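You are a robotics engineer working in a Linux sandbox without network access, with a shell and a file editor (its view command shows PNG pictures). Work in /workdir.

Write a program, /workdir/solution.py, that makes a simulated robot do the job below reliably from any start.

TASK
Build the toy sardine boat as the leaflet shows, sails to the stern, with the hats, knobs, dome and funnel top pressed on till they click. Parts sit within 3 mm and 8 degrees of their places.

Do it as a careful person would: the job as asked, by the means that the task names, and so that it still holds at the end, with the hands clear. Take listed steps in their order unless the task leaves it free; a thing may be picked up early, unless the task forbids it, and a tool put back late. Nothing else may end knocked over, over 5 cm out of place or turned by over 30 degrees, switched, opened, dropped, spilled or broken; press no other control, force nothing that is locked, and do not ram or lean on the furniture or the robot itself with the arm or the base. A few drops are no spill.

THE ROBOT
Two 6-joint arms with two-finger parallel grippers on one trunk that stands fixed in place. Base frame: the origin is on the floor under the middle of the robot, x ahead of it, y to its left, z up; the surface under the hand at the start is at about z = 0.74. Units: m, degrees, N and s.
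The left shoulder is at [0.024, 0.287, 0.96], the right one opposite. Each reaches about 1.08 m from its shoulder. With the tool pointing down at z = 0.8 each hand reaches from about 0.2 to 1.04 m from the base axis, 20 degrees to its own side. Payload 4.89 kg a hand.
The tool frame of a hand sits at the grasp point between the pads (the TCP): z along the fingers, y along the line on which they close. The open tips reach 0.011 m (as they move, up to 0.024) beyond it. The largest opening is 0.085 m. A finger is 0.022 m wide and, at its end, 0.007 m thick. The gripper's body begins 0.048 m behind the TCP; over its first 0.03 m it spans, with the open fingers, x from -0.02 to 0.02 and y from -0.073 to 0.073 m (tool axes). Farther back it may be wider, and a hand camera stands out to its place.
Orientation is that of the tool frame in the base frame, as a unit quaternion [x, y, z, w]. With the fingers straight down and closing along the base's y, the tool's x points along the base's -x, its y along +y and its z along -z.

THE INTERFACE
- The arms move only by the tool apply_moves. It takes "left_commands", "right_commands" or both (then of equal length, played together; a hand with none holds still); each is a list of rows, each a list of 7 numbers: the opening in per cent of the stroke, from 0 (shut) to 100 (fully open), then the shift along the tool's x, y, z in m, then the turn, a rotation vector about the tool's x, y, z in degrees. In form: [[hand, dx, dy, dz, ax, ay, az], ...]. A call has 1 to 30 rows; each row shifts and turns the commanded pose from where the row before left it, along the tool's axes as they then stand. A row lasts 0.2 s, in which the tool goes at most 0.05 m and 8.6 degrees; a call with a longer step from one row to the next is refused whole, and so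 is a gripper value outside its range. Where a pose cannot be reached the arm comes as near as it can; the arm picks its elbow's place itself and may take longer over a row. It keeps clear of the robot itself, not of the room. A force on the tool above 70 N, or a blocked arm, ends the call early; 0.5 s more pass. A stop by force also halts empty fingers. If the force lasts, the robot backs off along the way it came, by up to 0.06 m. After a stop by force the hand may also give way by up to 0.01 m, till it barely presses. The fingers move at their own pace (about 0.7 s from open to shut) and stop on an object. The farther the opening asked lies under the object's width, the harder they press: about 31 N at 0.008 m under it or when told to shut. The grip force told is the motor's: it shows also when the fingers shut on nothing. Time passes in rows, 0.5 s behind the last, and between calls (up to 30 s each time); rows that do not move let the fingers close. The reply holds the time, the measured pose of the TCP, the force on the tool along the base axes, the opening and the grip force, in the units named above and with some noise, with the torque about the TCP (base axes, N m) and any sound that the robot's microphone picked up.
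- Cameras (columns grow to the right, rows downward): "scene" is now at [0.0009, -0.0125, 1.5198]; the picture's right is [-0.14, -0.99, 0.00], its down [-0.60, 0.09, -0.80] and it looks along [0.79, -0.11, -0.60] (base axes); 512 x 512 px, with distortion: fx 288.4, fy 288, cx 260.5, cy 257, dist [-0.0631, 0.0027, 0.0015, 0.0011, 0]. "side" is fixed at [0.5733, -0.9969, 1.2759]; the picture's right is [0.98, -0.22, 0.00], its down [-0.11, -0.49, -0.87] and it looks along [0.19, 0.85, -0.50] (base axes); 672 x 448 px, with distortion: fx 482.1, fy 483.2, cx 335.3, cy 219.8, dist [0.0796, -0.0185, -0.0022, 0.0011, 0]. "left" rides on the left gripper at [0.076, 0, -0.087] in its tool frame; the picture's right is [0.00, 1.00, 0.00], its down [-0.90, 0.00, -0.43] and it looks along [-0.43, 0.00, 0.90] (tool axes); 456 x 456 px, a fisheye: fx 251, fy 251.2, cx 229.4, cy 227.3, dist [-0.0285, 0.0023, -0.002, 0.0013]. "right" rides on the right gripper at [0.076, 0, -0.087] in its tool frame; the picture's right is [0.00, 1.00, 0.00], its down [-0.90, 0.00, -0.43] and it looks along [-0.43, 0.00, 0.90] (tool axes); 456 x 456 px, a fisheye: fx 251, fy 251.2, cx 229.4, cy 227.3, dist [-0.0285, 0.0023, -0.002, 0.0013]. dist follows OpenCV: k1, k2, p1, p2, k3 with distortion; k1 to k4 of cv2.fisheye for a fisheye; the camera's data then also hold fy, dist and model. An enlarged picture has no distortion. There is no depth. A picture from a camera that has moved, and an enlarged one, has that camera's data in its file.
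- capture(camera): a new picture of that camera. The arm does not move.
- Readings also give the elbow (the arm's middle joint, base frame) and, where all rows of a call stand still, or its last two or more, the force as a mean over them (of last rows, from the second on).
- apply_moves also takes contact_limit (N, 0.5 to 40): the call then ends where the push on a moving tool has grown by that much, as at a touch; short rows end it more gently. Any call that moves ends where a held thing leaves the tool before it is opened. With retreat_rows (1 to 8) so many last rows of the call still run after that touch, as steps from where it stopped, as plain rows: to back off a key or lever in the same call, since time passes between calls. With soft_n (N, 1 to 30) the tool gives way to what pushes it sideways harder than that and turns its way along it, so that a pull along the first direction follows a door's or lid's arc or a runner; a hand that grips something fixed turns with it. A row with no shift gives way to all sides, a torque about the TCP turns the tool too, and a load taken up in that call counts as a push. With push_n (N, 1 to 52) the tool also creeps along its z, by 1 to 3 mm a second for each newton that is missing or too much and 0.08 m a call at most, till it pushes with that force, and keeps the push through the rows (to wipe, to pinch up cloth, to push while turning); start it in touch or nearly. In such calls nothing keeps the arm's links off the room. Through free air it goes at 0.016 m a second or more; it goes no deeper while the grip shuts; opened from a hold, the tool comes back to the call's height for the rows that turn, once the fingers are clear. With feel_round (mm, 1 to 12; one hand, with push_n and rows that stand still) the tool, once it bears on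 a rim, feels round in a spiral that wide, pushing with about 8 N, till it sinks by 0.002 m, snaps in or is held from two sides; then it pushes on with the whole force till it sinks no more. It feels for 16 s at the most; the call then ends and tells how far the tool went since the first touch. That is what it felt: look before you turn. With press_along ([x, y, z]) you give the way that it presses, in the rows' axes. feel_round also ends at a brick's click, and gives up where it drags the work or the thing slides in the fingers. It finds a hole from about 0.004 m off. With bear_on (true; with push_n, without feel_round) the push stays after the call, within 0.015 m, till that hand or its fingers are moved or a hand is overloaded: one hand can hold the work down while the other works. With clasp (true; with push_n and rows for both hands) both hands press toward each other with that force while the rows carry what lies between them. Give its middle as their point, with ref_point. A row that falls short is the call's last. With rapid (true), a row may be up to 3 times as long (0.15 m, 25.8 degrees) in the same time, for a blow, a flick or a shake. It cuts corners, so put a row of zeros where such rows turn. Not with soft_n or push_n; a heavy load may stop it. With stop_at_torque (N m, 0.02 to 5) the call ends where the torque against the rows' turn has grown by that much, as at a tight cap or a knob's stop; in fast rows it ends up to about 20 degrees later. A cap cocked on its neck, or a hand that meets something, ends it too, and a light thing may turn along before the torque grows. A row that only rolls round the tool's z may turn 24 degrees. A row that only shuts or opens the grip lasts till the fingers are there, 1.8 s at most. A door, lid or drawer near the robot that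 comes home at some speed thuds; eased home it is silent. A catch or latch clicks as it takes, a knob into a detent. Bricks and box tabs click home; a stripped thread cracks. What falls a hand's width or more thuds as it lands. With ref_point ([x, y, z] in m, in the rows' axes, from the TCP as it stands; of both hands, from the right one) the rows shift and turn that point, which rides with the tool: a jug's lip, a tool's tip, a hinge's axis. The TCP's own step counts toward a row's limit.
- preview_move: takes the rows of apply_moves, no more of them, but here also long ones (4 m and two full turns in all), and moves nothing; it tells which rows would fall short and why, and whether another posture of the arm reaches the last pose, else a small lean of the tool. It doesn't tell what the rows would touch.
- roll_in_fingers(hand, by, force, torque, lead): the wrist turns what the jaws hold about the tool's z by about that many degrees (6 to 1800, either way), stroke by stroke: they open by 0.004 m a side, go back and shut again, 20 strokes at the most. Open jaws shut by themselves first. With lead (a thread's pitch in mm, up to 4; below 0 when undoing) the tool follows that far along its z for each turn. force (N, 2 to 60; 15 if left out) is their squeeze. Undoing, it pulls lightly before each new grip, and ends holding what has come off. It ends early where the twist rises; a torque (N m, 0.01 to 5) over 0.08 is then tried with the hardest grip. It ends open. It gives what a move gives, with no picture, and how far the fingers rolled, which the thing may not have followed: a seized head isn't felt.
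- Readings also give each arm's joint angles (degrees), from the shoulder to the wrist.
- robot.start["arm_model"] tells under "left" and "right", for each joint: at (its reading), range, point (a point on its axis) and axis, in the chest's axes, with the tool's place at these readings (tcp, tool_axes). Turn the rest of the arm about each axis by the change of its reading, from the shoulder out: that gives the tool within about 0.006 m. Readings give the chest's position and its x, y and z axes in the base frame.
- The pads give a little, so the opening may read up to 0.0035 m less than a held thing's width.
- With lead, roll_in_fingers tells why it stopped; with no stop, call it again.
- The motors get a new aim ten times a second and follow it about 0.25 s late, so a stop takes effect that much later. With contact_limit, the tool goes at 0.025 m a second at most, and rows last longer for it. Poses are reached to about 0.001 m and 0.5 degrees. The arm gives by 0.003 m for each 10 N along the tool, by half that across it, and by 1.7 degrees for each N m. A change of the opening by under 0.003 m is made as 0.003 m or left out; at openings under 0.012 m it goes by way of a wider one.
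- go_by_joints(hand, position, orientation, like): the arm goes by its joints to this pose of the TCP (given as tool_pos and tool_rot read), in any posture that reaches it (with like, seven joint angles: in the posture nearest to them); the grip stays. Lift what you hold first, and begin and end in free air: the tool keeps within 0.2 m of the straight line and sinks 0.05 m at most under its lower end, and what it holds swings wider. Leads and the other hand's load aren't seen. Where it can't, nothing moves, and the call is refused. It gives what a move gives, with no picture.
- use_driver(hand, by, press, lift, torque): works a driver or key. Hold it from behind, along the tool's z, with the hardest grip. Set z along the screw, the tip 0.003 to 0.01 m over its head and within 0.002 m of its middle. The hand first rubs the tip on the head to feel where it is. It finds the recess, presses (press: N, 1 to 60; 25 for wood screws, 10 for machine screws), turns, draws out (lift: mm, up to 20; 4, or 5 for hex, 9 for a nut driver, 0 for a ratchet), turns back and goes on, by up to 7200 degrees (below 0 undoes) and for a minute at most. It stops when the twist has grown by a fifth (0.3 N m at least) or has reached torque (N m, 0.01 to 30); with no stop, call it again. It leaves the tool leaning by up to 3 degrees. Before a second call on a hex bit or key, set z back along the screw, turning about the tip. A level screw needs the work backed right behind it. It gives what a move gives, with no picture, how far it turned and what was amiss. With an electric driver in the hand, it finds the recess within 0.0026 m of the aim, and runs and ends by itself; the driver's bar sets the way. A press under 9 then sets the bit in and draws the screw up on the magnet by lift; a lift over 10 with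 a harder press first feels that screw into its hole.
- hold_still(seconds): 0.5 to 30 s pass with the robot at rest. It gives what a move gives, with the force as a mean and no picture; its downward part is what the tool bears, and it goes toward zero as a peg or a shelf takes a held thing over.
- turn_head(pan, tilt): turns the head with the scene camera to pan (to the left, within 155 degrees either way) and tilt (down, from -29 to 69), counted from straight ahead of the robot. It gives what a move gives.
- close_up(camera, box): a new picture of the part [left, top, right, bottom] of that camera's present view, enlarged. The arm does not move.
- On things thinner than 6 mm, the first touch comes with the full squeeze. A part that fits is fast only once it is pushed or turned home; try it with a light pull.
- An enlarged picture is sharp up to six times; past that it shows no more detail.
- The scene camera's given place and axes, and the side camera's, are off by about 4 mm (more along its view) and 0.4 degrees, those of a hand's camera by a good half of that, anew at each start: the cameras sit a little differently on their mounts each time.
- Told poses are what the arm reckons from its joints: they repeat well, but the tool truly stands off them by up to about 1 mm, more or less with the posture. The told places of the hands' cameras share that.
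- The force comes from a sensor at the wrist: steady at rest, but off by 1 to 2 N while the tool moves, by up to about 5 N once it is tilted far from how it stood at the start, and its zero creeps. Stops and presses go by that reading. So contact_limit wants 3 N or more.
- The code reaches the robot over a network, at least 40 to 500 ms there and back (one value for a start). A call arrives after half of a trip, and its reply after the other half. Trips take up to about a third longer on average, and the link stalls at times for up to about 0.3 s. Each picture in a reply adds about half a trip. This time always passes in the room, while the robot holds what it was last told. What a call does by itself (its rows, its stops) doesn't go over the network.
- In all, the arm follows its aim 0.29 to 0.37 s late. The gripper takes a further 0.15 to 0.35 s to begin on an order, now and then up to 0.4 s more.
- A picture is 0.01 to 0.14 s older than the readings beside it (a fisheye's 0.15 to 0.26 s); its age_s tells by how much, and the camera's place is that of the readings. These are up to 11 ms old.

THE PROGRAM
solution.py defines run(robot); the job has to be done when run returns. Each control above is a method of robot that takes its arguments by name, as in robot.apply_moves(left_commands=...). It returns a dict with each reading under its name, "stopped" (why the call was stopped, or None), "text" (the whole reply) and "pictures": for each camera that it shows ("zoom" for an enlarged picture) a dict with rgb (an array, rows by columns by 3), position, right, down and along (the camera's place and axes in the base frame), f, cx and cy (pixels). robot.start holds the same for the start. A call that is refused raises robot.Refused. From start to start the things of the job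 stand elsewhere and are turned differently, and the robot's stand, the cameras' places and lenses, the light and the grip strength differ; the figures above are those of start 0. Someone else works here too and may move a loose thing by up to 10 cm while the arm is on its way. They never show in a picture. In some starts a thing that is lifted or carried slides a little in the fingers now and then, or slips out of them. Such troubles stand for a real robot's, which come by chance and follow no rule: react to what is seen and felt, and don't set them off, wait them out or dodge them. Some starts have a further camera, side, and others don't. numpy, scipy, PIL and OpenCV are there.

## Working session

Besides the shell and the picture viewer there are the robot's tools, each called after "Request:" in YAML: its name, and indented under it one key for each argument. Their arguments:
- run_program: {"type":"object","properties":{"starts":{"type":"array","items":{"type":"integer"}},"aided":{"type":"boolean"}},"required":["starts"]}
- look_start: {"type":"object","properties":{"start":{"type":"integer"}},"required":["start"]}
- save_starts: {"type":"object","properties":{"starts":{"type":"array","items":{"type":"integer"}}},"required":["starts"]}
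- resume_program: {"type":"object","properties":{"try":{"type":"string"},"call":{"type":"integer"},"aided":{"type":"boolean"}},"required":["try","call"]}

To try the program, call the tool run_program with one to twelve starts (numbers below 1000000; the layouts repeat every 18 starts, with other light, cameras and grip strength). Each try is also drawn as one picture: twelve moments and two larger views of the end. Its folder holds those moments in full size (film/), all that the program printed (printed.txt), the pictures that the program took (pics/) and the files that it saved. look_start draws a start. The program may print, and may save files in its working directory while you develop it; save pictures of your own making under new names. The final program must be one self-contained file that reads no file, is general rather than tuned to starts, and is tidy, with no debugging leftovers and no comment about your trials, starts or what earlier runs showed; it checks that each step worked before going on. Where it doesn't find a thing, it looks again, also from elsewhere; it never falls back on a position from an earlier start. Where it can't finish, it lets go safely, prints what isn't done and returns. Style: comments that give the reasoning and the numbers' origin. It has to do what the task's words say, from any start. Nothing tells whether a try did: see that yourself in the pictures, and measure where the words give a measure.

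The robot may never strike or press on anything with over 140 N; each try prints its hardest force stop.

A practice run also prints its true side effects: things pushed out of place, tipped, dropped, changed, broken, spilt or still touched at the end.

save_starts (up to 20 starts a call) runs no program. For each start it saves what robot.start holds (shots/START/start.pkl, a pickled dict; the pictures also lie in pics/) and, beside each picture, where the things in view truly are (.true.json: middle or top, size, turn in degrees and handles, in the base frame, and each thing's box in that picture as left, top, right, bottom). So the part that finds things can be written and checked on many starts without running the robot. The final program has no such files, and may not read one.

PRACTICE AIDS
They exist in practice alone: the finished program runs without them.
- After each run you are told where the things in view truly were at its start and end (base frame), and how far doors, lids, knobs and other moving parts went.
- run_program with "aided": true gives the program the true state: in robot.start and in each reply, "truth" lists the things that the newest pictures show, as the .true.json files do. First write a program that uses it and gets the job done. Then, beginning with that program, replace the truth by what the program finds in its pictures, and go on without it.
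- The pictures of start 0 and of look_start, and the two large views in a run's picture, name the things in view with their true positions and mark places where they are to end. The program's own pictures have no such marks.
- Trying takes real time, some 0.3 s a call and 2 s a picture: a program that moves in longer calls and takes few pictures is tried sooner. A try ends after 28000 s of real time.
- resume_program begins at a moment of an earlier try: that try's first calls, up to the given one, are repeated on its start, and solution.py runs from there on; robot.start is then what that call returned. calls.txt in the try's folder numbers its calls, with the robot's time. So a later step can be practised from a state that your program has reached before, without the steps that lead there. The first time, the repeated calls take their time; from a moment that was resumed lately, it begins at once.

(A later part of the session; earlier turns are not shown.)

```bash
cd /workdir && cat src/g_arm.py src/h_bench.py
```

```text
# ---------------------------------------------------------------------------
# An arm with its camera
# ---------------------------------------------------------------------------

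GIVE = np.array([0.2, 0.2, 0.45]) * MM  # how far the outstretched arm gives per newton along the tool's axes


class Setback(Exception):
    """A step did not go as it should have."""


def pad_lines(opening):
    """The edges of the two pads that face the hand's camera, in the tool frame."""
    shape, tip, facing = Shape(0.8), tip_reach(opening), unit(np.array([1.0, 0, -1]))
    lines = [((11, 1.49, -34), (11, 1.49, -5)), ((11, 6.59, -34), (11, 6.59, -5)), ((-11, 0, -34), (-11, 0, -5)),
             ((11, 2, -37.45), (11, 6.5, -37.45)), ((10.5, 2, -3.07), (10.5, 6.5, -3.07)), ((-6, 0, 0), (6, 0, 0))]
    for side, ends in itertools.product((-1, 1), lines):
        shape.line(*[(x, side * (opening / 2 + y), tip + z) for x, y, z in ends], facing, facing)
    return Thing('pads', shape, None)


@functools.cache
def fingers(opening):
    shape = Shape()
    for corners in finger_solids(opening) + [PALM]:
        shape.solid(corners)
    return Thing('fingers', shape, None)


class Arm:
    def __init__(self, robot, side):
        self.robot, self.side = robot, side
        self.bias, self.correction = np.zeros(3), np.eye(4)
        self.clicked = False  # whether a click was heard since this was last cleared
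        self.read(robot.start)
        self.aimed, self.jaws = self.T, self.opening  # what it was last told
        self.lens = Picture(robot.capture(camera=side)['pictures'][side])
        self.part = self.grip = self.hold = None  # what it carries, how, and the pose of that in the tool frame

    def read(self, reply):
        side = self.side
        self.T = pose(reply[side + '_tool_pos'] + self.bias, Rotation.from_quat(reply[side + '_tool_rot']).as_matrix())
        self.opening, self.force = reply[side + '_opening'] / MM, np.array(reply[side + '_ft_force'])
        self.clicked = self.clicked or any(word in str(reply.get('heard')) for word in ('snap', 'click'))

    def follow(self, path, **options):
        """Play a row for each pose of the path; tell why it was stopped, if it was."""
        percent = float(np.clip(self.jaws / STROKE * 100 + 0.5, 0, 100)) if self.jaws else 0.0
        for i in range(0, len(path), 30):
            rows = []
            for T in path[i:i + 30]:
                step, self.aimed = gap(np.eye(4), inverse(self.aimed) @ T), T
                rows.append([percent, *step[:3].tolist(), *np.degrees(step[3:]).tolist()])
            reply = self.robot.apply_moves(**{self.side + '_commands': rows}, **options)
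            self.read(reply)
            if reply['stopped']:
                self.aimed = self.T
            if self.part:
                self.part.T = self.T @ self.hold
                if self.opening < self.grip.width - 4:  # the pads give by 3.5 mm at most
                    raise Setback(f'the {self.part.name} has slipped')
            if reply['stopped']:
                return reply['stopped']
        return None

    def resync(self):
        """In free air the tool stands on the grid point nearest to its aim; any more than that is the aim's drift."""
        off, grid = gap(self.aimed, self.T), np.repeat([0.5 * MM, np.radians(0.25)], 3)
        self.aimed = nudged(self.aimed, off - np.clip(off, -grid, grid))

    def go(self, path):
        stopped = self.follow(path + path[-1:] * 2)
        if stopped or norm(self.T[:3, 3] - path[-1][:3, 3]) > 0.01:
            self.aimed = self.T
            raise Setback(f'the {self.side} arm did not get through ({stopped})')
        self.resync()

    def settle(self, T):
        """Make a short move in free air to the grid point nearest to T."""
        for _ in range(3):
            off = np.abs(gap(self.T, T))
            if off[:3].max() < 0.6 * MM and off[3:].max() < np.radians(0.35):
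                break
            self.go(straight(self.aimed, T, 0.02, 4))

    def travel(self, corners):
        path = [self.aimed]
        for T in corners:
            if norm(gap(path[-1], T)) > 1e-6:
                for q in blend(self.side, path[-1], T)[:0:-3][::-1]:
                    path += straight(path[-1], posture(self.side, q)[0], 0.048, 8.4)
                path.append(T)  # twice, since the arm lags and would cut the corner
        self.go(path[1:-1] or path)

    def press(self, zero, forces, sink):
        """Press straight down, harder step by step and with no side force, till a click or `sink` deeper."""
        give, floor = self.T[:3, :3] @ np.diag(GIVE) @ self.T[:3, :3].T, self.T[2, 3] - sink
        for force in forces:
            if self.clicked or self.T[2, 3] < floor:
                break
            goal = shifted(self.aimed, give @ (self.force - zero - force * UP))
            self.follow(straight(self.aimed, goal, 2 * MM) + [goal])
        self.follow(straight(self.aimed, self.T, 4 * MM) + [self.T] * 2)

    def set_jaws(self, opening):
        self.jaws = min(STROKE, opening)
        return self.follow([self.aimed] * 2)

    def screens(self, things, T=None):
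        T = self.T if T is None else T
        return [(fingers(round(self.opening)), T)] + [(thing, thing.T) for thing in things]

    def view(self, things, T=None):
        """The camera's whole view from a tool pose, to reckon what it would show."""
        self.lens.T = (self.T if T is None else T) @ MOUNT @ self.correction
        self.lens.screens = self.screens(things, T)
        return self.lens

    def close_up(self, points):
        view = self.view([])
        uv = np.clip(view.project(points), 0, view.size)
        half = np.clip(np.ptp(uv, axis=0).max() / 2 + 6, 38, 200)  # 38 px: enlarged six times
        data = self.robot.close_up(camera=self.side, box=view.box(middle_of(uv), half))['pictures']['zoom']
        # The picture tells the tool's pose too, without the readings' steady offset.
        tool = Picture(data).told @ inverse(MOUNT)
        offset = tool[:3, 3] - self.T[:3, 3]
        self.bias, self.aimed, self.T = self.bias + offset, shifted(self.aimed, offset), tool
        return data

    def look(self, points, things):
        picture = Picture(self.close_up(points), self.correction)
        picture.screens = self.screens(things)
        return picture

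    def find_mount(self):
        """Find how the camera truly sits on the hand, from where it shows the open pads."""
        pads = pad_lines(self.opening)
        P = pads.shape.edges[:, :3]
        picture = stitched([self.close_up(apply(self.T, P[side * P[:, 1] > 0] * 1.15)) for side in (-1, 1)])
        return mount_error(picture, pads, self.T)


def mount_error(picture, thing, T, spread=(3, 3, 3, 0.35, 0.35, 0.35), reach=10 * MM):
    """The correction of a camera's told pose under which it shows the thing at T, and the support for it."""
    axes, eye = picture.T[:3, :3], picture.T[:3, 3]
    sight = unit(T[:3, 3] - eye)
    poses = [shifted(T, k * reach / 4 * sight) for k in range(-3, 4)]
    fits = [refine([picture], thing, T, spread, axes, eye, reach / 10, begin)
            for begin in search(picture, thing, poses, reach, reach / 20, axes.T[:2], count=4)]
    seen, support = max(fits, key=lambda fit: fit[1], default=(T, 0.0))
    return inverse(picture.told) @ T @ inverse(seen) @ picture.T, support


# ---------------------------------------------------------------------------
# What is where
# ---------------------------------------------------------------------------

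# A fit is rated by the share of the thing's edges that show where it puts them. True fits reach 0.6 to 0.95,
# chance ones seldom 0.4. A find is rated by that share times the likeness of its paint.
CLEAR, SURE, SEEN, LIKELY = 0.7, 0.55, 0.45, 0.3
FAINT = 0.1  # enough to go and examine a part that went astray, since it may lie at any slant
CUBE = np.array(list(itertools.product((-1, 1), (-1, 1), (0, 1))))


class Bench:
    """The robot, and what it knows of the things before it."""

    def __init__(self, robot):
        self.robot = robot
        self.arms = {side: Arm(robot, side) for side in MIRROR}
        self.hull, self.leaflet = Thing('hull', HULL, 'wood', 360), Thing('leaflet', LEAFLET, None)
        self.parts = kit(self.hull)
        self.sails = [part for part in self.parts if part.holder]
        self.head_correction = None
        self.top = None  # the outline of the table top
        self.lookouts = itertools.cycle((0.92, 0.8, 1.05))  # each survey looks down from elsewhere

    def things(self, *left_out):
        everything = [self.hull, self.leaflet, *self.parts, *(sail.holder for sail in self.sails)]
        return [thing for thing in everything if thing.T is not None and thing not in left_out]

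    def loose(self):
        return [part for part in self.parts if not part.placed]

    def aboard(self):
        return [part for part in self.parts if part.placed]

    def boat(self):
        """The hull with what it carries so far, as one thing to look for."""
        # Parts sit within 0.5 mm of their seats, but a mast may lean by a degree.
        riders = [(p.shape, inverse(self.hull.T) @ p.T, p not in self.sails and p.place.host not in self.sails)
                  for p in self.aboard()]
        boat = Thing('boat', HULL.carrying(riders), 'wood', 360)
        boat.T = self.hull.T
        return boat

    def set_hull(self, T):
        """Take over a measured pose of the hull, all but its height and tilt: those are the camera's errors."""
        T = level(*T[:2, 3], DECK, yaw_of(T))
        for part in self.aboard():
            part.T = T @ inverse(self.hull.T) @ part.T
        self.hull.T = T

    def travel(self, arm, goal):
        """Take one arm to a pose, with the other one parked."""
        if goal is not PARKED[arm.side]:
            self.park(*(other for other in self.arms.values() if other is not arm))
        relief = Relief(self.things(arm.part))
        way = route(relief, arm.side, arm.aimed, goal, arm.jaws or arm.opening, arm.part, arm.hold)
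        if way is None:
            raise Setback(f'the {arm.side} arm has no free way')
        arm.travel(way)

    def park(self, *arms):
        for arm in arms:
            if norm(arm.aimed[:3, 3] - PARKED[arm.side][:3, 3]) > 0.01:
                self.travel(arm, PARKED[arm.side])

    def calibrate(self):
        """Find how the cameras sit on the hands, trying other backgrounds if the pads do not show clearly."""
        for arm in self.arms.values():
            arm.jaws, fits = STROKE, []
            for T in (PARKED[arm.side], *(PARKED[arm.side] @ level(0, 0, 0, roll) for roll in (40, -40))):
                if best_fit(fits)[1] < 0.75:
                    self.travel(arm, T)
                    fits.append(arm.find_mount())
            if best_fit(fits)[1] < SEEN:
                raise Setback(f"the {arm.side} hand's camera does not show its pads")
            arm.correction = best_fit(fits)[0]

    def hover(self, point, height):
        """Take a hand to where its camera looks down on a point; give its arm, or None if neither gets there."""
        relief = Relief(self.things())
        for arm in sorted(self.arms.values(), key=lambda arm: norm(ARM_BASE * MIRROR[arm.side] - point)):
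            for back, pitch, heading in itertools.product((0.17, 0.24, 0.32, 0.4), (0, 15), (0, 30, -30)):
                T = aim(point + (-back, 0, height), heading, pitch)
                if relief.room(arm.side, T, STROKE):
                    arm.jaws = STROKE
                    self.travel(arm, T)
                    return arm
        return None

    def sight_hull(self, pictures, spread, reach):
        """Measure the hull in a hand's pictures; give its pose as they show it."""
        for picture in pictures:
            picture.screens = [item for item in picture.screens if item[0] not in (self.hull, *self.aboard())]
        T, support = locate(pictures, self.boat(), spread, reach, (-2, -1, 0, 1, 2))
        if support < SEEN:
            raise Setback('the hull is not where it was')
        self.set_hull(T)
        return T

    def panorama(self, wide, y):
        """The head's enlarged picture of the table, which is some 1.3 m long, to both sides of y."""
        points = [np.array([0.83, y + aside, TABLE]) for aside in (0.48, 0.16, -0.16, -0.48)]
        boxes = [wide.box(wide.project(point), max(43, 0.21 * wide.scale(point))) for point in points]
        tiles = [self.robot.close_up(camera='scene', box=box)['pictures']['zoom'] for box in boxes]
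        return stitched(tiles, self.head_correction)

    def trace_boat(self, picture):
        """Find the boat again by its edges, since its parts cover its wood: where it was, or else up to 0.12 m off."""
        boat, spread = self.boat(), (5, 5, 0.01, 0.01, 0.01, 3)
        fit = locate([picture], boat, spread, 10 * MM, (-2, 0, 2))
        if fit[1] > SURE:
            return fit
        poses = [boat.T @ level(0, 0, 0, yaw) for yaw in range(-44, 45, 2)]
        return best_fit([fit] + [refine([picture], boat, T, spread, reach=6 * MM)
                                 for T in search(picture, boat, poses, 0.12, 4 * MM)])

    def overview(self):
        """Find the hull and the leaflet; give the head's enlarged picture of the table round them."""
        self.park(*self.arms.values())
        known = self.head_correction is not None
        for pan in (0, 25, -25):
            self.robot.turn_head(pan=pan, tilt=42)
            wide = Picture(self.robot.capture(camera='scene')['pictures']['scene'], self.head_correction)
            anywhere = Scan(wide, square((0.85, 0), (0.3, 0.6)))
            for guess in [self.hull.T] if known else [T for _, T in anywhere.candidates(self.hull, 2)[:3:2]]:
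                picture = self.panorama(wide, guess[1, 3])
                if known:
                    T, score = self.trace_boat(picture)
                else:
                    finds = Scan(picture, square(guess[:2, 3], 0.25)).candidates(self.hull, 1)
                    T, score = best_fit(find[::-1] for find in finds)
                if score > LIKELY:
                    self.set_hull(T)
                    self.find_leaflet(wide)
                    return picture
        raise Setback('the hull is not to be seen')

    def find_leaflet(self, wide):
        """The leaflet stands behind the hull, facing the robot; it matters only as a thing to keep clear of."""
        x, y = self.hull.T[:2, 3]
        poses = [level(x + 0.2, y, TABLE, yaw) for yaw in range(-28, 29, 4)]
        T, support = best_fit(refine([wide], self.leaflet, T, (10, 10, 0.01, 0.01, 0.01, 3), reach=10 * MM)
                              for T in search(wide, self.leaflet, poses, 0.3, 0.008))
        if support > SURE:
            self.leaflet.T = T

    def set_head_right(self, picture):
        """The head's camera is off by up to 10 mm on the table; the hull, measured by a hand, sets it right."""
        arm, P = self.hover(self.hull.T[:3, 3], 0.24), HULL.corners()
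        if arm is None:
            raise Setback('the hull is out of reach')
        halves = [arm.look(apply(self.hull.T, P[end * P[:, 0] > -0.05]), []) for end in (-1, 1)]
        self.sight_hull(halves, (8, 8, 1, 0.2, 0.2, 2), 15 * MM)
        correction, _ = mount_error(picture, self.hull, self.hull.T, (4, 4, 6, 0.4, 0.4, 0.4), 20 * MM)
        picture.T = picture.told @ correction
        self.top = Scan(picture, square((0.85, self.hull.T[1, 3]), (0.3, 0.7))).table_top()
        self.head_correction = correction

    def find_sails(self, scan, missing, scores):
        """Find the holders, and tell by the outline above each which sail it holds and which way that points."""
        finds = []
        for score, T in scan.candidates(missing[0].holder, 4):
            for sail, yaw in itertools.product(missing, (0, 180)) if score > 0.7 * LIKELY else ():
                stand = T @ level(0, 0, 0, yaw)
                seen, support = refine([scan.picture], sail, raised(stand, PLATE), (0.5, 0.5, 0.3, 1.5, 1.5, 2),
                                       reach=5 * MM)
                finds.append((support, sail.trust(min(support, 1.5 * score), seen), sail, stand, seen))
        for _, score, sail, stand, seen in sorted(finds, key=lambda find: -find[0]):
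            others = [other.holder.T for other in self.sails if other.T is not None]
            if sail.T is None and score > LIKELY and all(norm(T[:3, 3] - stand[:3, 3]) > 0.05 for T in others):
                sail.T, sail.holder.T, scores[sail] = seen, stand, score

    def floors(self):
        """The flat tops on which a fallen part may come to rest."""
        tops = [apply(thing.T, thing.shape.solids[0][0]) for thing in self.things()
                if thing.shape in (HULL, HOLDER, CABIN, WHEELHOUSE, ROOF, BLOCK) and not thing.astray]
        return [Floor(P[:, 2].max(), P[:, :2]) for P in tops]

    def whereabouts(self, scan, part):
        """The (score, pose) pairs for where a picture may show a part."""
        if not part.astray:
            return scan.candidates(part, 4 if part.period else 10)
        # Paint that shows on the boat is seldom that of a part behind it.
        finds = scan.streaks(part) if part.holder else [
            (score if unhidden(scan.picture, part, apply(T, [part.shape.middle()])).all() else score / 2, T)
            for floor in (None, *self.floors()) for score, T in scan.candidates(part, 4, floor, part.ways_up())]
        if part.place.host not in self.loose():  # it may also sit on its peg or in its socket, at any height
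            seats = [raised(part.seat(), height) for height in np.arange(0, part.place.depth, 4 * MM)]
            finds += [scan.judged(part, T, (1, 1, 2, 2, 2, 2), 3 * MM)
                      for T in seats + search(scan.picture, part, seats, 9 * MM, 1 * MM)]
        return finds

    def find_parts(self, picture, scores):
        """Look in a picture for the loose parts that are not yet sure; the best matches claim their places first."""
        scan, own_fingers = Scan(picture, self.top), picture.screens
        unsure = [part for part in self.loose() if scores.get(part, 0) < SURE and (part.astray or not part.holder)]
        missing = [sail for sail in self.sails if sail.T is None]
        if missing:
            picture.screens = own_fingers + [(t, t.T) for t in self.things(*unsure, *(sail.holder for sail in missing))]
            self.find_sails(scan, missing, scores)
        picture.screens = own_fingers + [(t, t.T) for t in self.things(*unsure)]
        finds = [(part.trust(score, T), part, T) for part in unsure for score, T in self.whereabouts(scan, part)]
        finds += [(scores[part], part, part.T) for part in unsure if part.T is not None]
        for part in unsure:
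            part.T = None
        for score, part, T in sorted(finds, key=lambda find: -find[0]):
            if part.T is None and score > (FAINT if part.astray else LIKELY):
                rivals = [t for t in self.things(self.leaflet) if not part.astray or t in self.loose()]
                if Relief(rivals).clears(footing(apply(T, part.shape.corners())) if part.astray else T[:3, 3], 4, -1):
                    part.T, scores[part] = T, score

    def survey(self):
        """Find the loose things: with the head first, then from above with a hand for what is still in doubt."""
        picture = self.overview()
        if self.head_correction is None:
            self.set_head_right(picture)
        for part in self.loose():
            if part.astray:
                part.T = None
        # A part that was seen before stays where it was unless a better match turns up: the boat may hide it now.
        scores = {part: SEEN for part in self.loose() if part.T is not None}
        self.find_parts(picture, scores)
        x = next(self.lookouts)
        for y in (0, -0.3, 0.3, -0.5, 0.5):
            if all(scores.get(part, 0) >= (LIKELY if part.holder and not part.astray else SURE) for part in self.loose()):
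                break
            point = np.array([x, self.hull.T[1, 3] + y, TABLE])
            arm = self.hover(point, 0.3)
            if arm:
                self.find_parts(arm.look(point + CUBE[::2] * 0.17, []), scores)
```

```bash
cd /workdir && cat src/i_hands.py
```

```text
# ---------------------------------------------------------------------------
# Handling a part
# ---------------------------------------------------------------------------

FLAT = (5, 5, 0.7, 0.05, 0.05, 5)  # the doubt about a thing that rests on a level surface: mm, then degrees
SNAP = 2 * MM  # how far a cap sinks as it clicks
HEAVY = 3.0  # N; no part weighs over 1 N, so a hand that bears this much has lifted the boat along with it


class Hands(Bench):
    def visibility(self, arm, thing, T, above=0.0):
        """The share of a thing, up from a height, that other things would leave in view from a tool pose."""
        counts = [np.sum(edges_seen(arm.view(things, T), thing, thing.T)[0][:, 2] >= above)
                  for things in (self.things(), [])]
        return counts[0] / max(counts[1], 30)

    def pictures_of(self, arm, thing, margin=8 * MM):
        """A close-up of a thing, after one of its top if it is tall."""
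        P = thing.corners()
        views = [P[P[:, 2] > P[:, 2].max() - 0.03], P] if np.ptp(P[:, 2]) > 0.1 else [P]
        return [arm.look((P[:, None] + CUBE[::2] * margin).reshape(-1, 3), self.things()) for P in views]

    def lose(self, part):
        part.misses.append(part.T[:3, 3])
        part.astray = True
        raise Setback(f'the {part.name} is not where it was seen')

    def sight(self, arm, part):
        """Measure a loose part from close by."""
        spread, turns = FLAT, (-4, 0, 4) if part.period else (0,)
        if part.holder and part.holder.T is not None and norm(gap(part.holder.T, part.T)[:3] - PLATE * UP) < 0.015:
            # A mast leans in its holder, and from above that looks much like a shift: the holder fixes its foot.
            T, support = locate(self.pictures_of(arm, part.holder), part.holder, FLAT, 8 * MM, turns)
            spread, turns = (4, 4, 0.7, 2, 2, 4), (0,)
            if support > SEEN:
                part.holder.T, spread = T, (0.3, 0.3, 0.3, 1.2, 1.2, 3)
                part.T = T @ level(0, 0, PLATE, 180 * round(yaw_of(inverse(T) @ part.T) / 180))
        T, support = locate(self.pictures_of(arm, part), part, spread, 8 * MM, turns)
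        if support < (SEEN if part.astray else SURE):  # one that is astray has just been examined
            self.lose(part)
        part.T = T

    def viewpoints(self, arm, part):
        """Rate and give three tool poses for seeing a part: close, unhindered and up to a radian apart."""
        middle, relief, options = middle_of(part.corners()), Relief(self.things()), []
        for heading, pitch in itertools.product(range(-150, 151, 30), (-25, 0, 20, 40)):
            # The camera's axis crosses the tool's 72 mm beyond the TCP.
            tools = [aim(middle, heading, pitch) @ pose(-(part.shape.size() / 2 + back) * UP)
                     for back in (0.06, 0.12, 0.2)]
            for T in itertools.islice((T for T in tools if relief.room(arm.side, T, arm.opening) >= 8), 1):
                sight = (T @ MOUNT)[:3, 3] - middle
                options.append((min(0.8, self.visibility(arm, part, T)) / norm(sight), unit(sight), T))
        chosen = []
        for _ in range(min(3, len(options))):
            rated = [(worth * min([1] + [norm(sight - view[1]) for view in chosen]), sight, T)
                     for worth, sight, T in options]
            chosen.append(max(rated, key=lambda view: view[0]))
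        return sum(view[0] for view in chosen), arm, [view[2] for view in chosen]

    def examine(self, part):
        """Look at a part that went astray from several sides, to tell how it lies; give the arm that looked."""
        _, arm, views = max((self.viewpoints(arm, part) for arm in self.arms.values()), key=lambda rated: rated[0])
        if len(views) < 2:
            self.lose(part)
        reach, pictures = 0.025 + part.shape.size() / 5, []  # the survey may have it on the wrong level
        for T in views:
            self.travel(arm, T)
            pictures += self.pictures_of(arm, part, 0.7 * reach)[-1:]
        T, supports = how_it_lies(pictures, part, reach, [p for p in self.parts if p in self.things(part)])
        if sorted(supports)[-2] < SURE:
            self.lose(part)
        part.T = T
        drops = np.array([TABLE] + [floor.z for floor in self.floors()]) - part.corners()[:, 2].min()
        if np.abs(drops).min() < 2.5 * MM:
            part.T = raised(part.T, drops[np.abs(drops).argmin()])
        return arm

    def pick(self, part, transfer):
        arm, grip, twist = self.arms[transfer.side], transfer.grip, level(0, 0, 0, transfer.twist)
        part.T = transfer.pick @ transfer.hold @ inverse(twist)
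        arm.jaws = gape(grip, transfer.twist)
        hovers = [raised(transfer.pick, headroom(part, grip) + 0.02 * k) for k in range(6)]
        hovers = [T for T in hovers if joints(arm.side, T, 3) is not None]
        self.travel(arm, max(hovers, key=lambda T: min(0.8, self.visibility(arm, part, T))))
        self.sight(arm, part)
        part.astray = True  # till it has been set down as planned
        tool = part.T @ twist @ inverse(transfer.hold)
        above = raised(tool, headroom(part, grip) - 8 * MM)
        arm.go(straight(arm.aimed, above, 0.02))
        zero = arm.force
        if arm.follow(straight(above, tool, 4 * MM) + [tool], contact_limit=4) and arm.T[2, 3] > tool[2, 3] + 2 * MM:
            arm.go(straight(arm.aimed, above, 0.01))
            raise Setback(f'the fingers met something beside the {part.name}')
        arm.resync()
        arm.set_jaws(0)
        part.T = part.T @ twist
        arm.part, arm.grip, arm.hold = part, grip, inverse(arm.T) @ part.T
        arm.hold[1, 3] -= apply(arm.hold, (0, 0, grip.low * MM))[1]  # the jaws centre it
        if not -3 < arm.opening - grip.width < 2:
            self.release(arm)
            raise Setback(f'the jaws did not close on the {part.name}')
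        lifted = raised((upright(part.T) if tilt_of(part.T) < 5 else part.T) @ inverse(arm.hold), 1 * MM)
        clear = raised(lifted, 0.03 if part.holder else 0.01)
        gripped = arm.aimed
        arm.go(straight(gripped, lifted, 2 * MM) + straight(lifted, clear, 6 * MM))
        if zero[2] - arm.force[2] > HEAVY:
            arm.follow(straight(arm.aimed, gripped, 2 * MM) + [gripped])
            self.release(arm)
            raise Setback(f'the {part.name} is caught on something')

    def release(self, arm):
        part, arm.part = arm.part, None
        arm.set_jaws(max(arm.opening, arm.grip.width) + RELEASE)
        arm.resync()
        arm.go(straight(arm.aimed, raised(arm.aimed, headroom(part, arm.grip) - 5 * MM), 0.01))

    def check_hold(self, arm, pictures):
        """Measure how the part sits in the fingers; tell whether it was seen there."""
        part, axes = arm.part, arm.T[:3, :3]
        part.T = arm.T @ arm.hold
        centre = apply(part.T, (0, 0, (arm.grip.low + 3) * MM))
        # The part's size in the picture tells its distance less well than the arm knows it from the grip.
        along = unit(centre - pictures[0].T[:3, 3])
        slanted = np.column_stack([np.cross(axes[:, 1], along), axes[:, 1], along])
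        if part.holder:  # the round mast may roll between the pads
            own = np.column_stack([np.cross(axes[:, 1], part.T[:3, 2]), axes[:, 1], part.T[:3, 2]])
            T, support = best_fit(refine(pictures, part, part.T, (1.5, 0.3, 0.1, 1, 2, 6), (slanted, own), centre,
                                         4 * MM, part.T @ level(0, 0, 0, roll)) for roll in range(-15, 16, 3))
        else:
            T, support = refine(pictures, part, part.T, (1.5, 0.3, 0.1, 0.4, 1, 0.5), (slanted, axes), centre)
        if support < CLEAR:
            # It may have slid between the pads, or swung about the line on which they close.
            swung = [nudged(T, np.r_[0, 0, 0, np.radians(a) * axes[:, 1]], centre) for a in range(-30, 31, 3)]
            for begin in search(pictures[-1 if part.holder else 0], part, swung, 0.01, 1 * MM, axes.T[::2]):
                slid, better = refine(pictures, part, begin, (3, 0.3, 3, 0.6, 4, 1), axes, centre, 2 * MM)
                if better > support + 0.15:  # the looser fit alone gains up to 0.1
                    T, support = slid, better
        if support > SEEN:
            part.T, arm.hold = T, inverse(arm.T) @ T
        return support > SEEN

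    def line_up(self, arm, place):
        """Look at the part in the hand and at its host in the same pictures, so that their errors cancel.

        Gives the host's pose as they show it.
        """
        part, host, things = arm.part, place.host, self.things()
        mouth = apply(host.T @ place.seat, CUBE * (0.015, 0.015, -min(0.02, place.depth)) + place.depth * UP)
        P = part.corners()
        pictures = [arm.look(np.vstack([mouth, P[P[:, 2] < part.T[2, 3] + 0.06]]), things)]
        if part.holder:
            pictures.append(arm.look(P, things))
        elif host is self.hull:
            pictures.append(arm.look(apply(host.T, np.r_[place.seat[:2, 3], 0] + CUBE * (0.1, 0.06, 0.02)), things))
        elif host in self.sails:
            pictures.append(arm.look(host.corners(), things))
        seen = self.check_hold(arm, pictures)
        if host is BARE_TABLE:
            return host.T
        if not seen:
            raise Setback(f'the {part.name} is not seen in the fingers')
        for picture in pictures:
            picture.screens = arm.screens(things)
        if host is self.hull:
            return self.sight_hull(pictures, (2, 2, 0.7, 0.25, 0.25, 0.6), 10 * MM)
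        lean = 1.5 if host in self.sails else 0.7
        T, support = locate(pictures, host, (1.5, 1.5, 0.6, lean, lean, 3), 5 * MM)
        if support < SEEN:
            if host in self.parts:
                host.placed, host.astray = False, True
            raise Setback(f'the {host.name} is not where it was')
        host.T = T
        return T

    def approach(self, arm, place):
        """The tool's pose over a place, with the part as it is held and turned as suits the arm best; or None."""
        part, relief, G = arm.part, Relief(self.things(arm.part)), inverse(arm.hold)
        # The hold is never quite the planned one, so the limits are eased: the part may
        # be let go 1.5 mm high, or up to 11 mm high if that is only to set it down.
        for drop in (1.5 * MM,) if place.depth else (1.5 * MM, 5 * MM, 11 * MM):
            goal, lift = raised(place.host.T @ landing(place, arm.grip), drop), place.depth + HOVER - 1.5 * MM
            for _, tool in stances(relief, arm.side, part, goal, G, arm.grip.width + RELEASE - 2, lift, leeway=3):
                if route(relief, arm.side, arm.aimed, raised(tool, lift), arm.opening, part, arm.hold):
                    return raised(tool, lift)
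        return None

    def vantage(self, arm, host, over):
        """The pose `over`, or one beside it if a cap held there would hide the top of its host."""
        if host in self.parts:
            relief, aside = Relief(self.things(arm.part)), np.cross(over[:3, 1], UP)
            for T in (over, shifted(over, 0.02 * aside), shifted(over, -0.02 * aside)):
                arm.part.T = T @ arm.hold
                if (self.visibility(arm, host, T, host.shape.corners()[:, 2].max() - 0.025) > 0.3
                        and relief.room(arm.side, T, arm.opening, 3)):
                    return T
        return over

    def bring(self, arm, place):
        """Carry the part over its place and line it up; give the tool's pose for letting go, and the seat's."""
        for _ in range(3):
            over = self.approach(arm, place)
            if over is None:
                break
            self.travel(arm, self.vantage(arm, place.host, over))
            spot = landing(place, arm.grip)
            spot = spot @ level(0, 0, 0, yaw_of(inverse(place.host.T @ spot) @ over @ arm.hold))
            planned = place.host.T @ spot @ inverse(arm.hold)
            host = self.line_up(arm, place)
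            goal = host @ spot @ inverse(arm.hold)
            # A small correction leaves the planned margins as they are; a large one has to be planned anew.
            change = gap(planned, goal)
            if norm(change[:3]) < 6 * MM and norm(change[3:]) < np.radians(4):
                return goal, host @ place.seat
        raise Setback(f'the {arm.part.name}, as it is held, cannot be brought to its place')

    def lower(self, arm, goal, depth, home):
        """Slide the part down its pegs or into its socket, to the tool pose `goal` or until it catches for good.

        Gives the height at which it stopped, and the force reading in free air.
        """
        arm.settle(raised(goal, depth + 3 * MM if depth else arm.T[2, 3] - goal[2, 3]))
        zero = arm.force

        def height():
            return arm.T[2, 3] - goal[2, 3]

        for _ in range(3):
            # Slowly through the mouth, where it may catch, and faster from there on.
            slow = np.arange(height() - 1 * MM, max(-1 * MM, depth - 4 * MM), -1.25 * MM)
            fast = np.arange(min(depth - 4 * MM, height() - 1 * MM), -1 * MM, -3 * MM)
            arm.follow([raised(arm.aimed, h - height()) for h in (*slow, *fast, -1 * MM, -1 * MM)], contact_limit=5)
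            caught = height()
            if caught < home or not depth:
                break
            # Pegs and sockets are chamfered: leant on lightly, a part that has caught shows the way in.
            arm.press(zero, (5, 7, 8, 8), 2 * MM)
            if height() > caught - 1 * MM:
                break
        return height(), zero

    def put(self, arm, place):
        part = arm.part
        snaps = part.clicks and place is part.place
        # This far down, a part cannot miss any more: a cap is pressed the rest of the way, another part drops.
        engaged = min(place.depth - 3 * MM, 8 * MM)
        # The hull slides at 3 N, so a part that misses is lifted and tried 1.5 mm aside, never rubbed about.
        for miss in [np.zeros(3)] * 2 + [turn('z', angle) @ (1.5 * MM, 0, 0) for angle in (0, 180, 60, 240, 120, 300)]:
            goal, seat = self.bring(arm, place)
            arm.clicked = False
            height, zero = self.lower(arm, shifted(goal, miss), place.depth, engaged if snaps else 2.5 * MM)
            if height < engaged or not place.depth:
                break
            arm.go(straight(arm.aimed, raised(arm.aimed, place.depth + HOVER - height), 5 * MM))
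        else:
            raise Setback(f'the {part.name} does not go on')
        if snaps:
            arm.press(zero, (9, 13, 17, 21, 25), height + 1 * MM)
        if place.host.shape is HOLDER:
            other = next(sail for sail in self.sails if sail.holder is place.host)
            part.holder, other.holder = other.holder, part.holder
        self.release(arm)
        if place is not part.place:
            part.T = place.host.T @ place.seat
            part.astray = part.askew()
        elif not self.make_sure(arm, part, seat, height):
            raise Setback(f'the {part.name} is not home')

    def make_sure(self, arm, part, seat, proud):
        """See to it that a part, which may still stand `proud` of its seat, is home; tell whether it is."""
        home = self.click_home(arm, part, seat) if part.clicks else self.push_home(arm, part, seat, proud)
        if home:
            part.T, part.placed, part.astray = part.seat(), True, False
        return home

    def push_home(self, arm, part, seat, proud):
        for presses_left in (2, 1, 0):
            part.T, fits = raised(seat, proud), []
            pictures = self.pictures_of(arm, part)
            for height in (0, proud) if proud > 2 * MM else (0,):
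                part.T = raised(seat, height)
                fits.append(locate(pictures, part, (0.7, 0.7, 2, 2, 2, 3), 4 * MM))
            T, support = best_fit(fits)
            proud = max(0.0, T[2, 3] - seat[2, 3])
            part.T = raised(seat, proud)
            # One view tells the height to about 1 mm and the tilt to about 1.5 degrees.
            if support > SEEN and proud < 2.5 * MM and tilt_of(T) < 5:
                return True
            if support < LIKELY or not presses_left:
                return False
            self.press_on_top(arm, part, (6, 9))

    def click_home(self, arm, part, seat):
        """Press a cap till it clicks. It jams if it is pressed off its middle, so up to three spots are tried."""
        part.T, down = raised(seat, SNAP), False
        for behind in (1, -1, 3):
            if arm.clicked:
                break
            # A masthead has up to 7 mm of play, so the cap is sought anew each time.
            T, support = locate(self.pictures_of(arm, part, 12 * MM), part, (3, 3, 0.5, 1.5, 1.5, 3), 8 * MM)
            if support < LIKELY:
                return False
            part.T = level(*T[:2, 3], seat[2, 3] + SNAP)
            down |= abs(self.press_on_top(arm, part, (12, 19, 26, 33, 40, 45, 48), behind) - SNAP) < 2.5 * MM
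        if down and not arm.clicked:
            print(f'No click was heard from the {part.name}, but it is down and gives no further.')
        return arm.clicked or down

    def press_on_top(self, arm, part, forces, behind=1):
        """Press a part down with the shut fingertips, and tell how far below its supposed top they came to rest.

        Held between the pads, it would slide at 13 to 21 N. A leaning hand presses with the pads'
        slightly rounded corner, which is set `behind` the part's axis (mm).
        """
        top, relief = part.shape.corners()[:, 2].max() / MM, Relief(self.things(part))
        ways = cheapest_first([(abs(pitch) / 10, grip_pose(heading, pitch, 0, top, behind=behind if pitch else None))
                               for pitch in PITCHES for heading in ((0, 90) if part.period else (0,))],
                              lambda G: itertools.islice(stances(relief, arm.side, part, part.T, G, 12, 0.015), 1))
        _, tool = next(ways, (None, None))
        if tool is None:
            raise Setback(f'the top of the {part.name} is out of reach')
        arm.jaws = 0
        self.travel(arm, raised(tool, 0.015))
        arm.settle(raised(tool, 9 * MM))
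        zero = arm.force
        arm.follow(straight(arm.aimed, raised(arm.aimed, -12 * MM), 1.5 * MM), contact_limit=4)
        arm.press(zero, forces, 8 * MM)
        sunk = tool[2, 3] - arm.T[2, 3]
        arm.go(straight(arm.aimed, raised(tool, 0.015), 5 * MM))
        if relief.room(arm.side, arm.aimed, 30, 3):
            arm.set_jaws(30)  # so that the camera sees the part again
        return sunk

    def let_go(self, arm):
        """Lower the hand just where it is till it touches down, and open it."""
        bottom = raised(arm.aimed, TABLE - 10 * MM - arm.part.corners()[:, 2].min())
        if not arm.follow(straight(arm.aimed, bottom, 4 * MM) + [bottom], contact_limit=4):
            raise Setback(f'there is nothing under the {arm.part.name} to set it on')
        self.release(arm)
```

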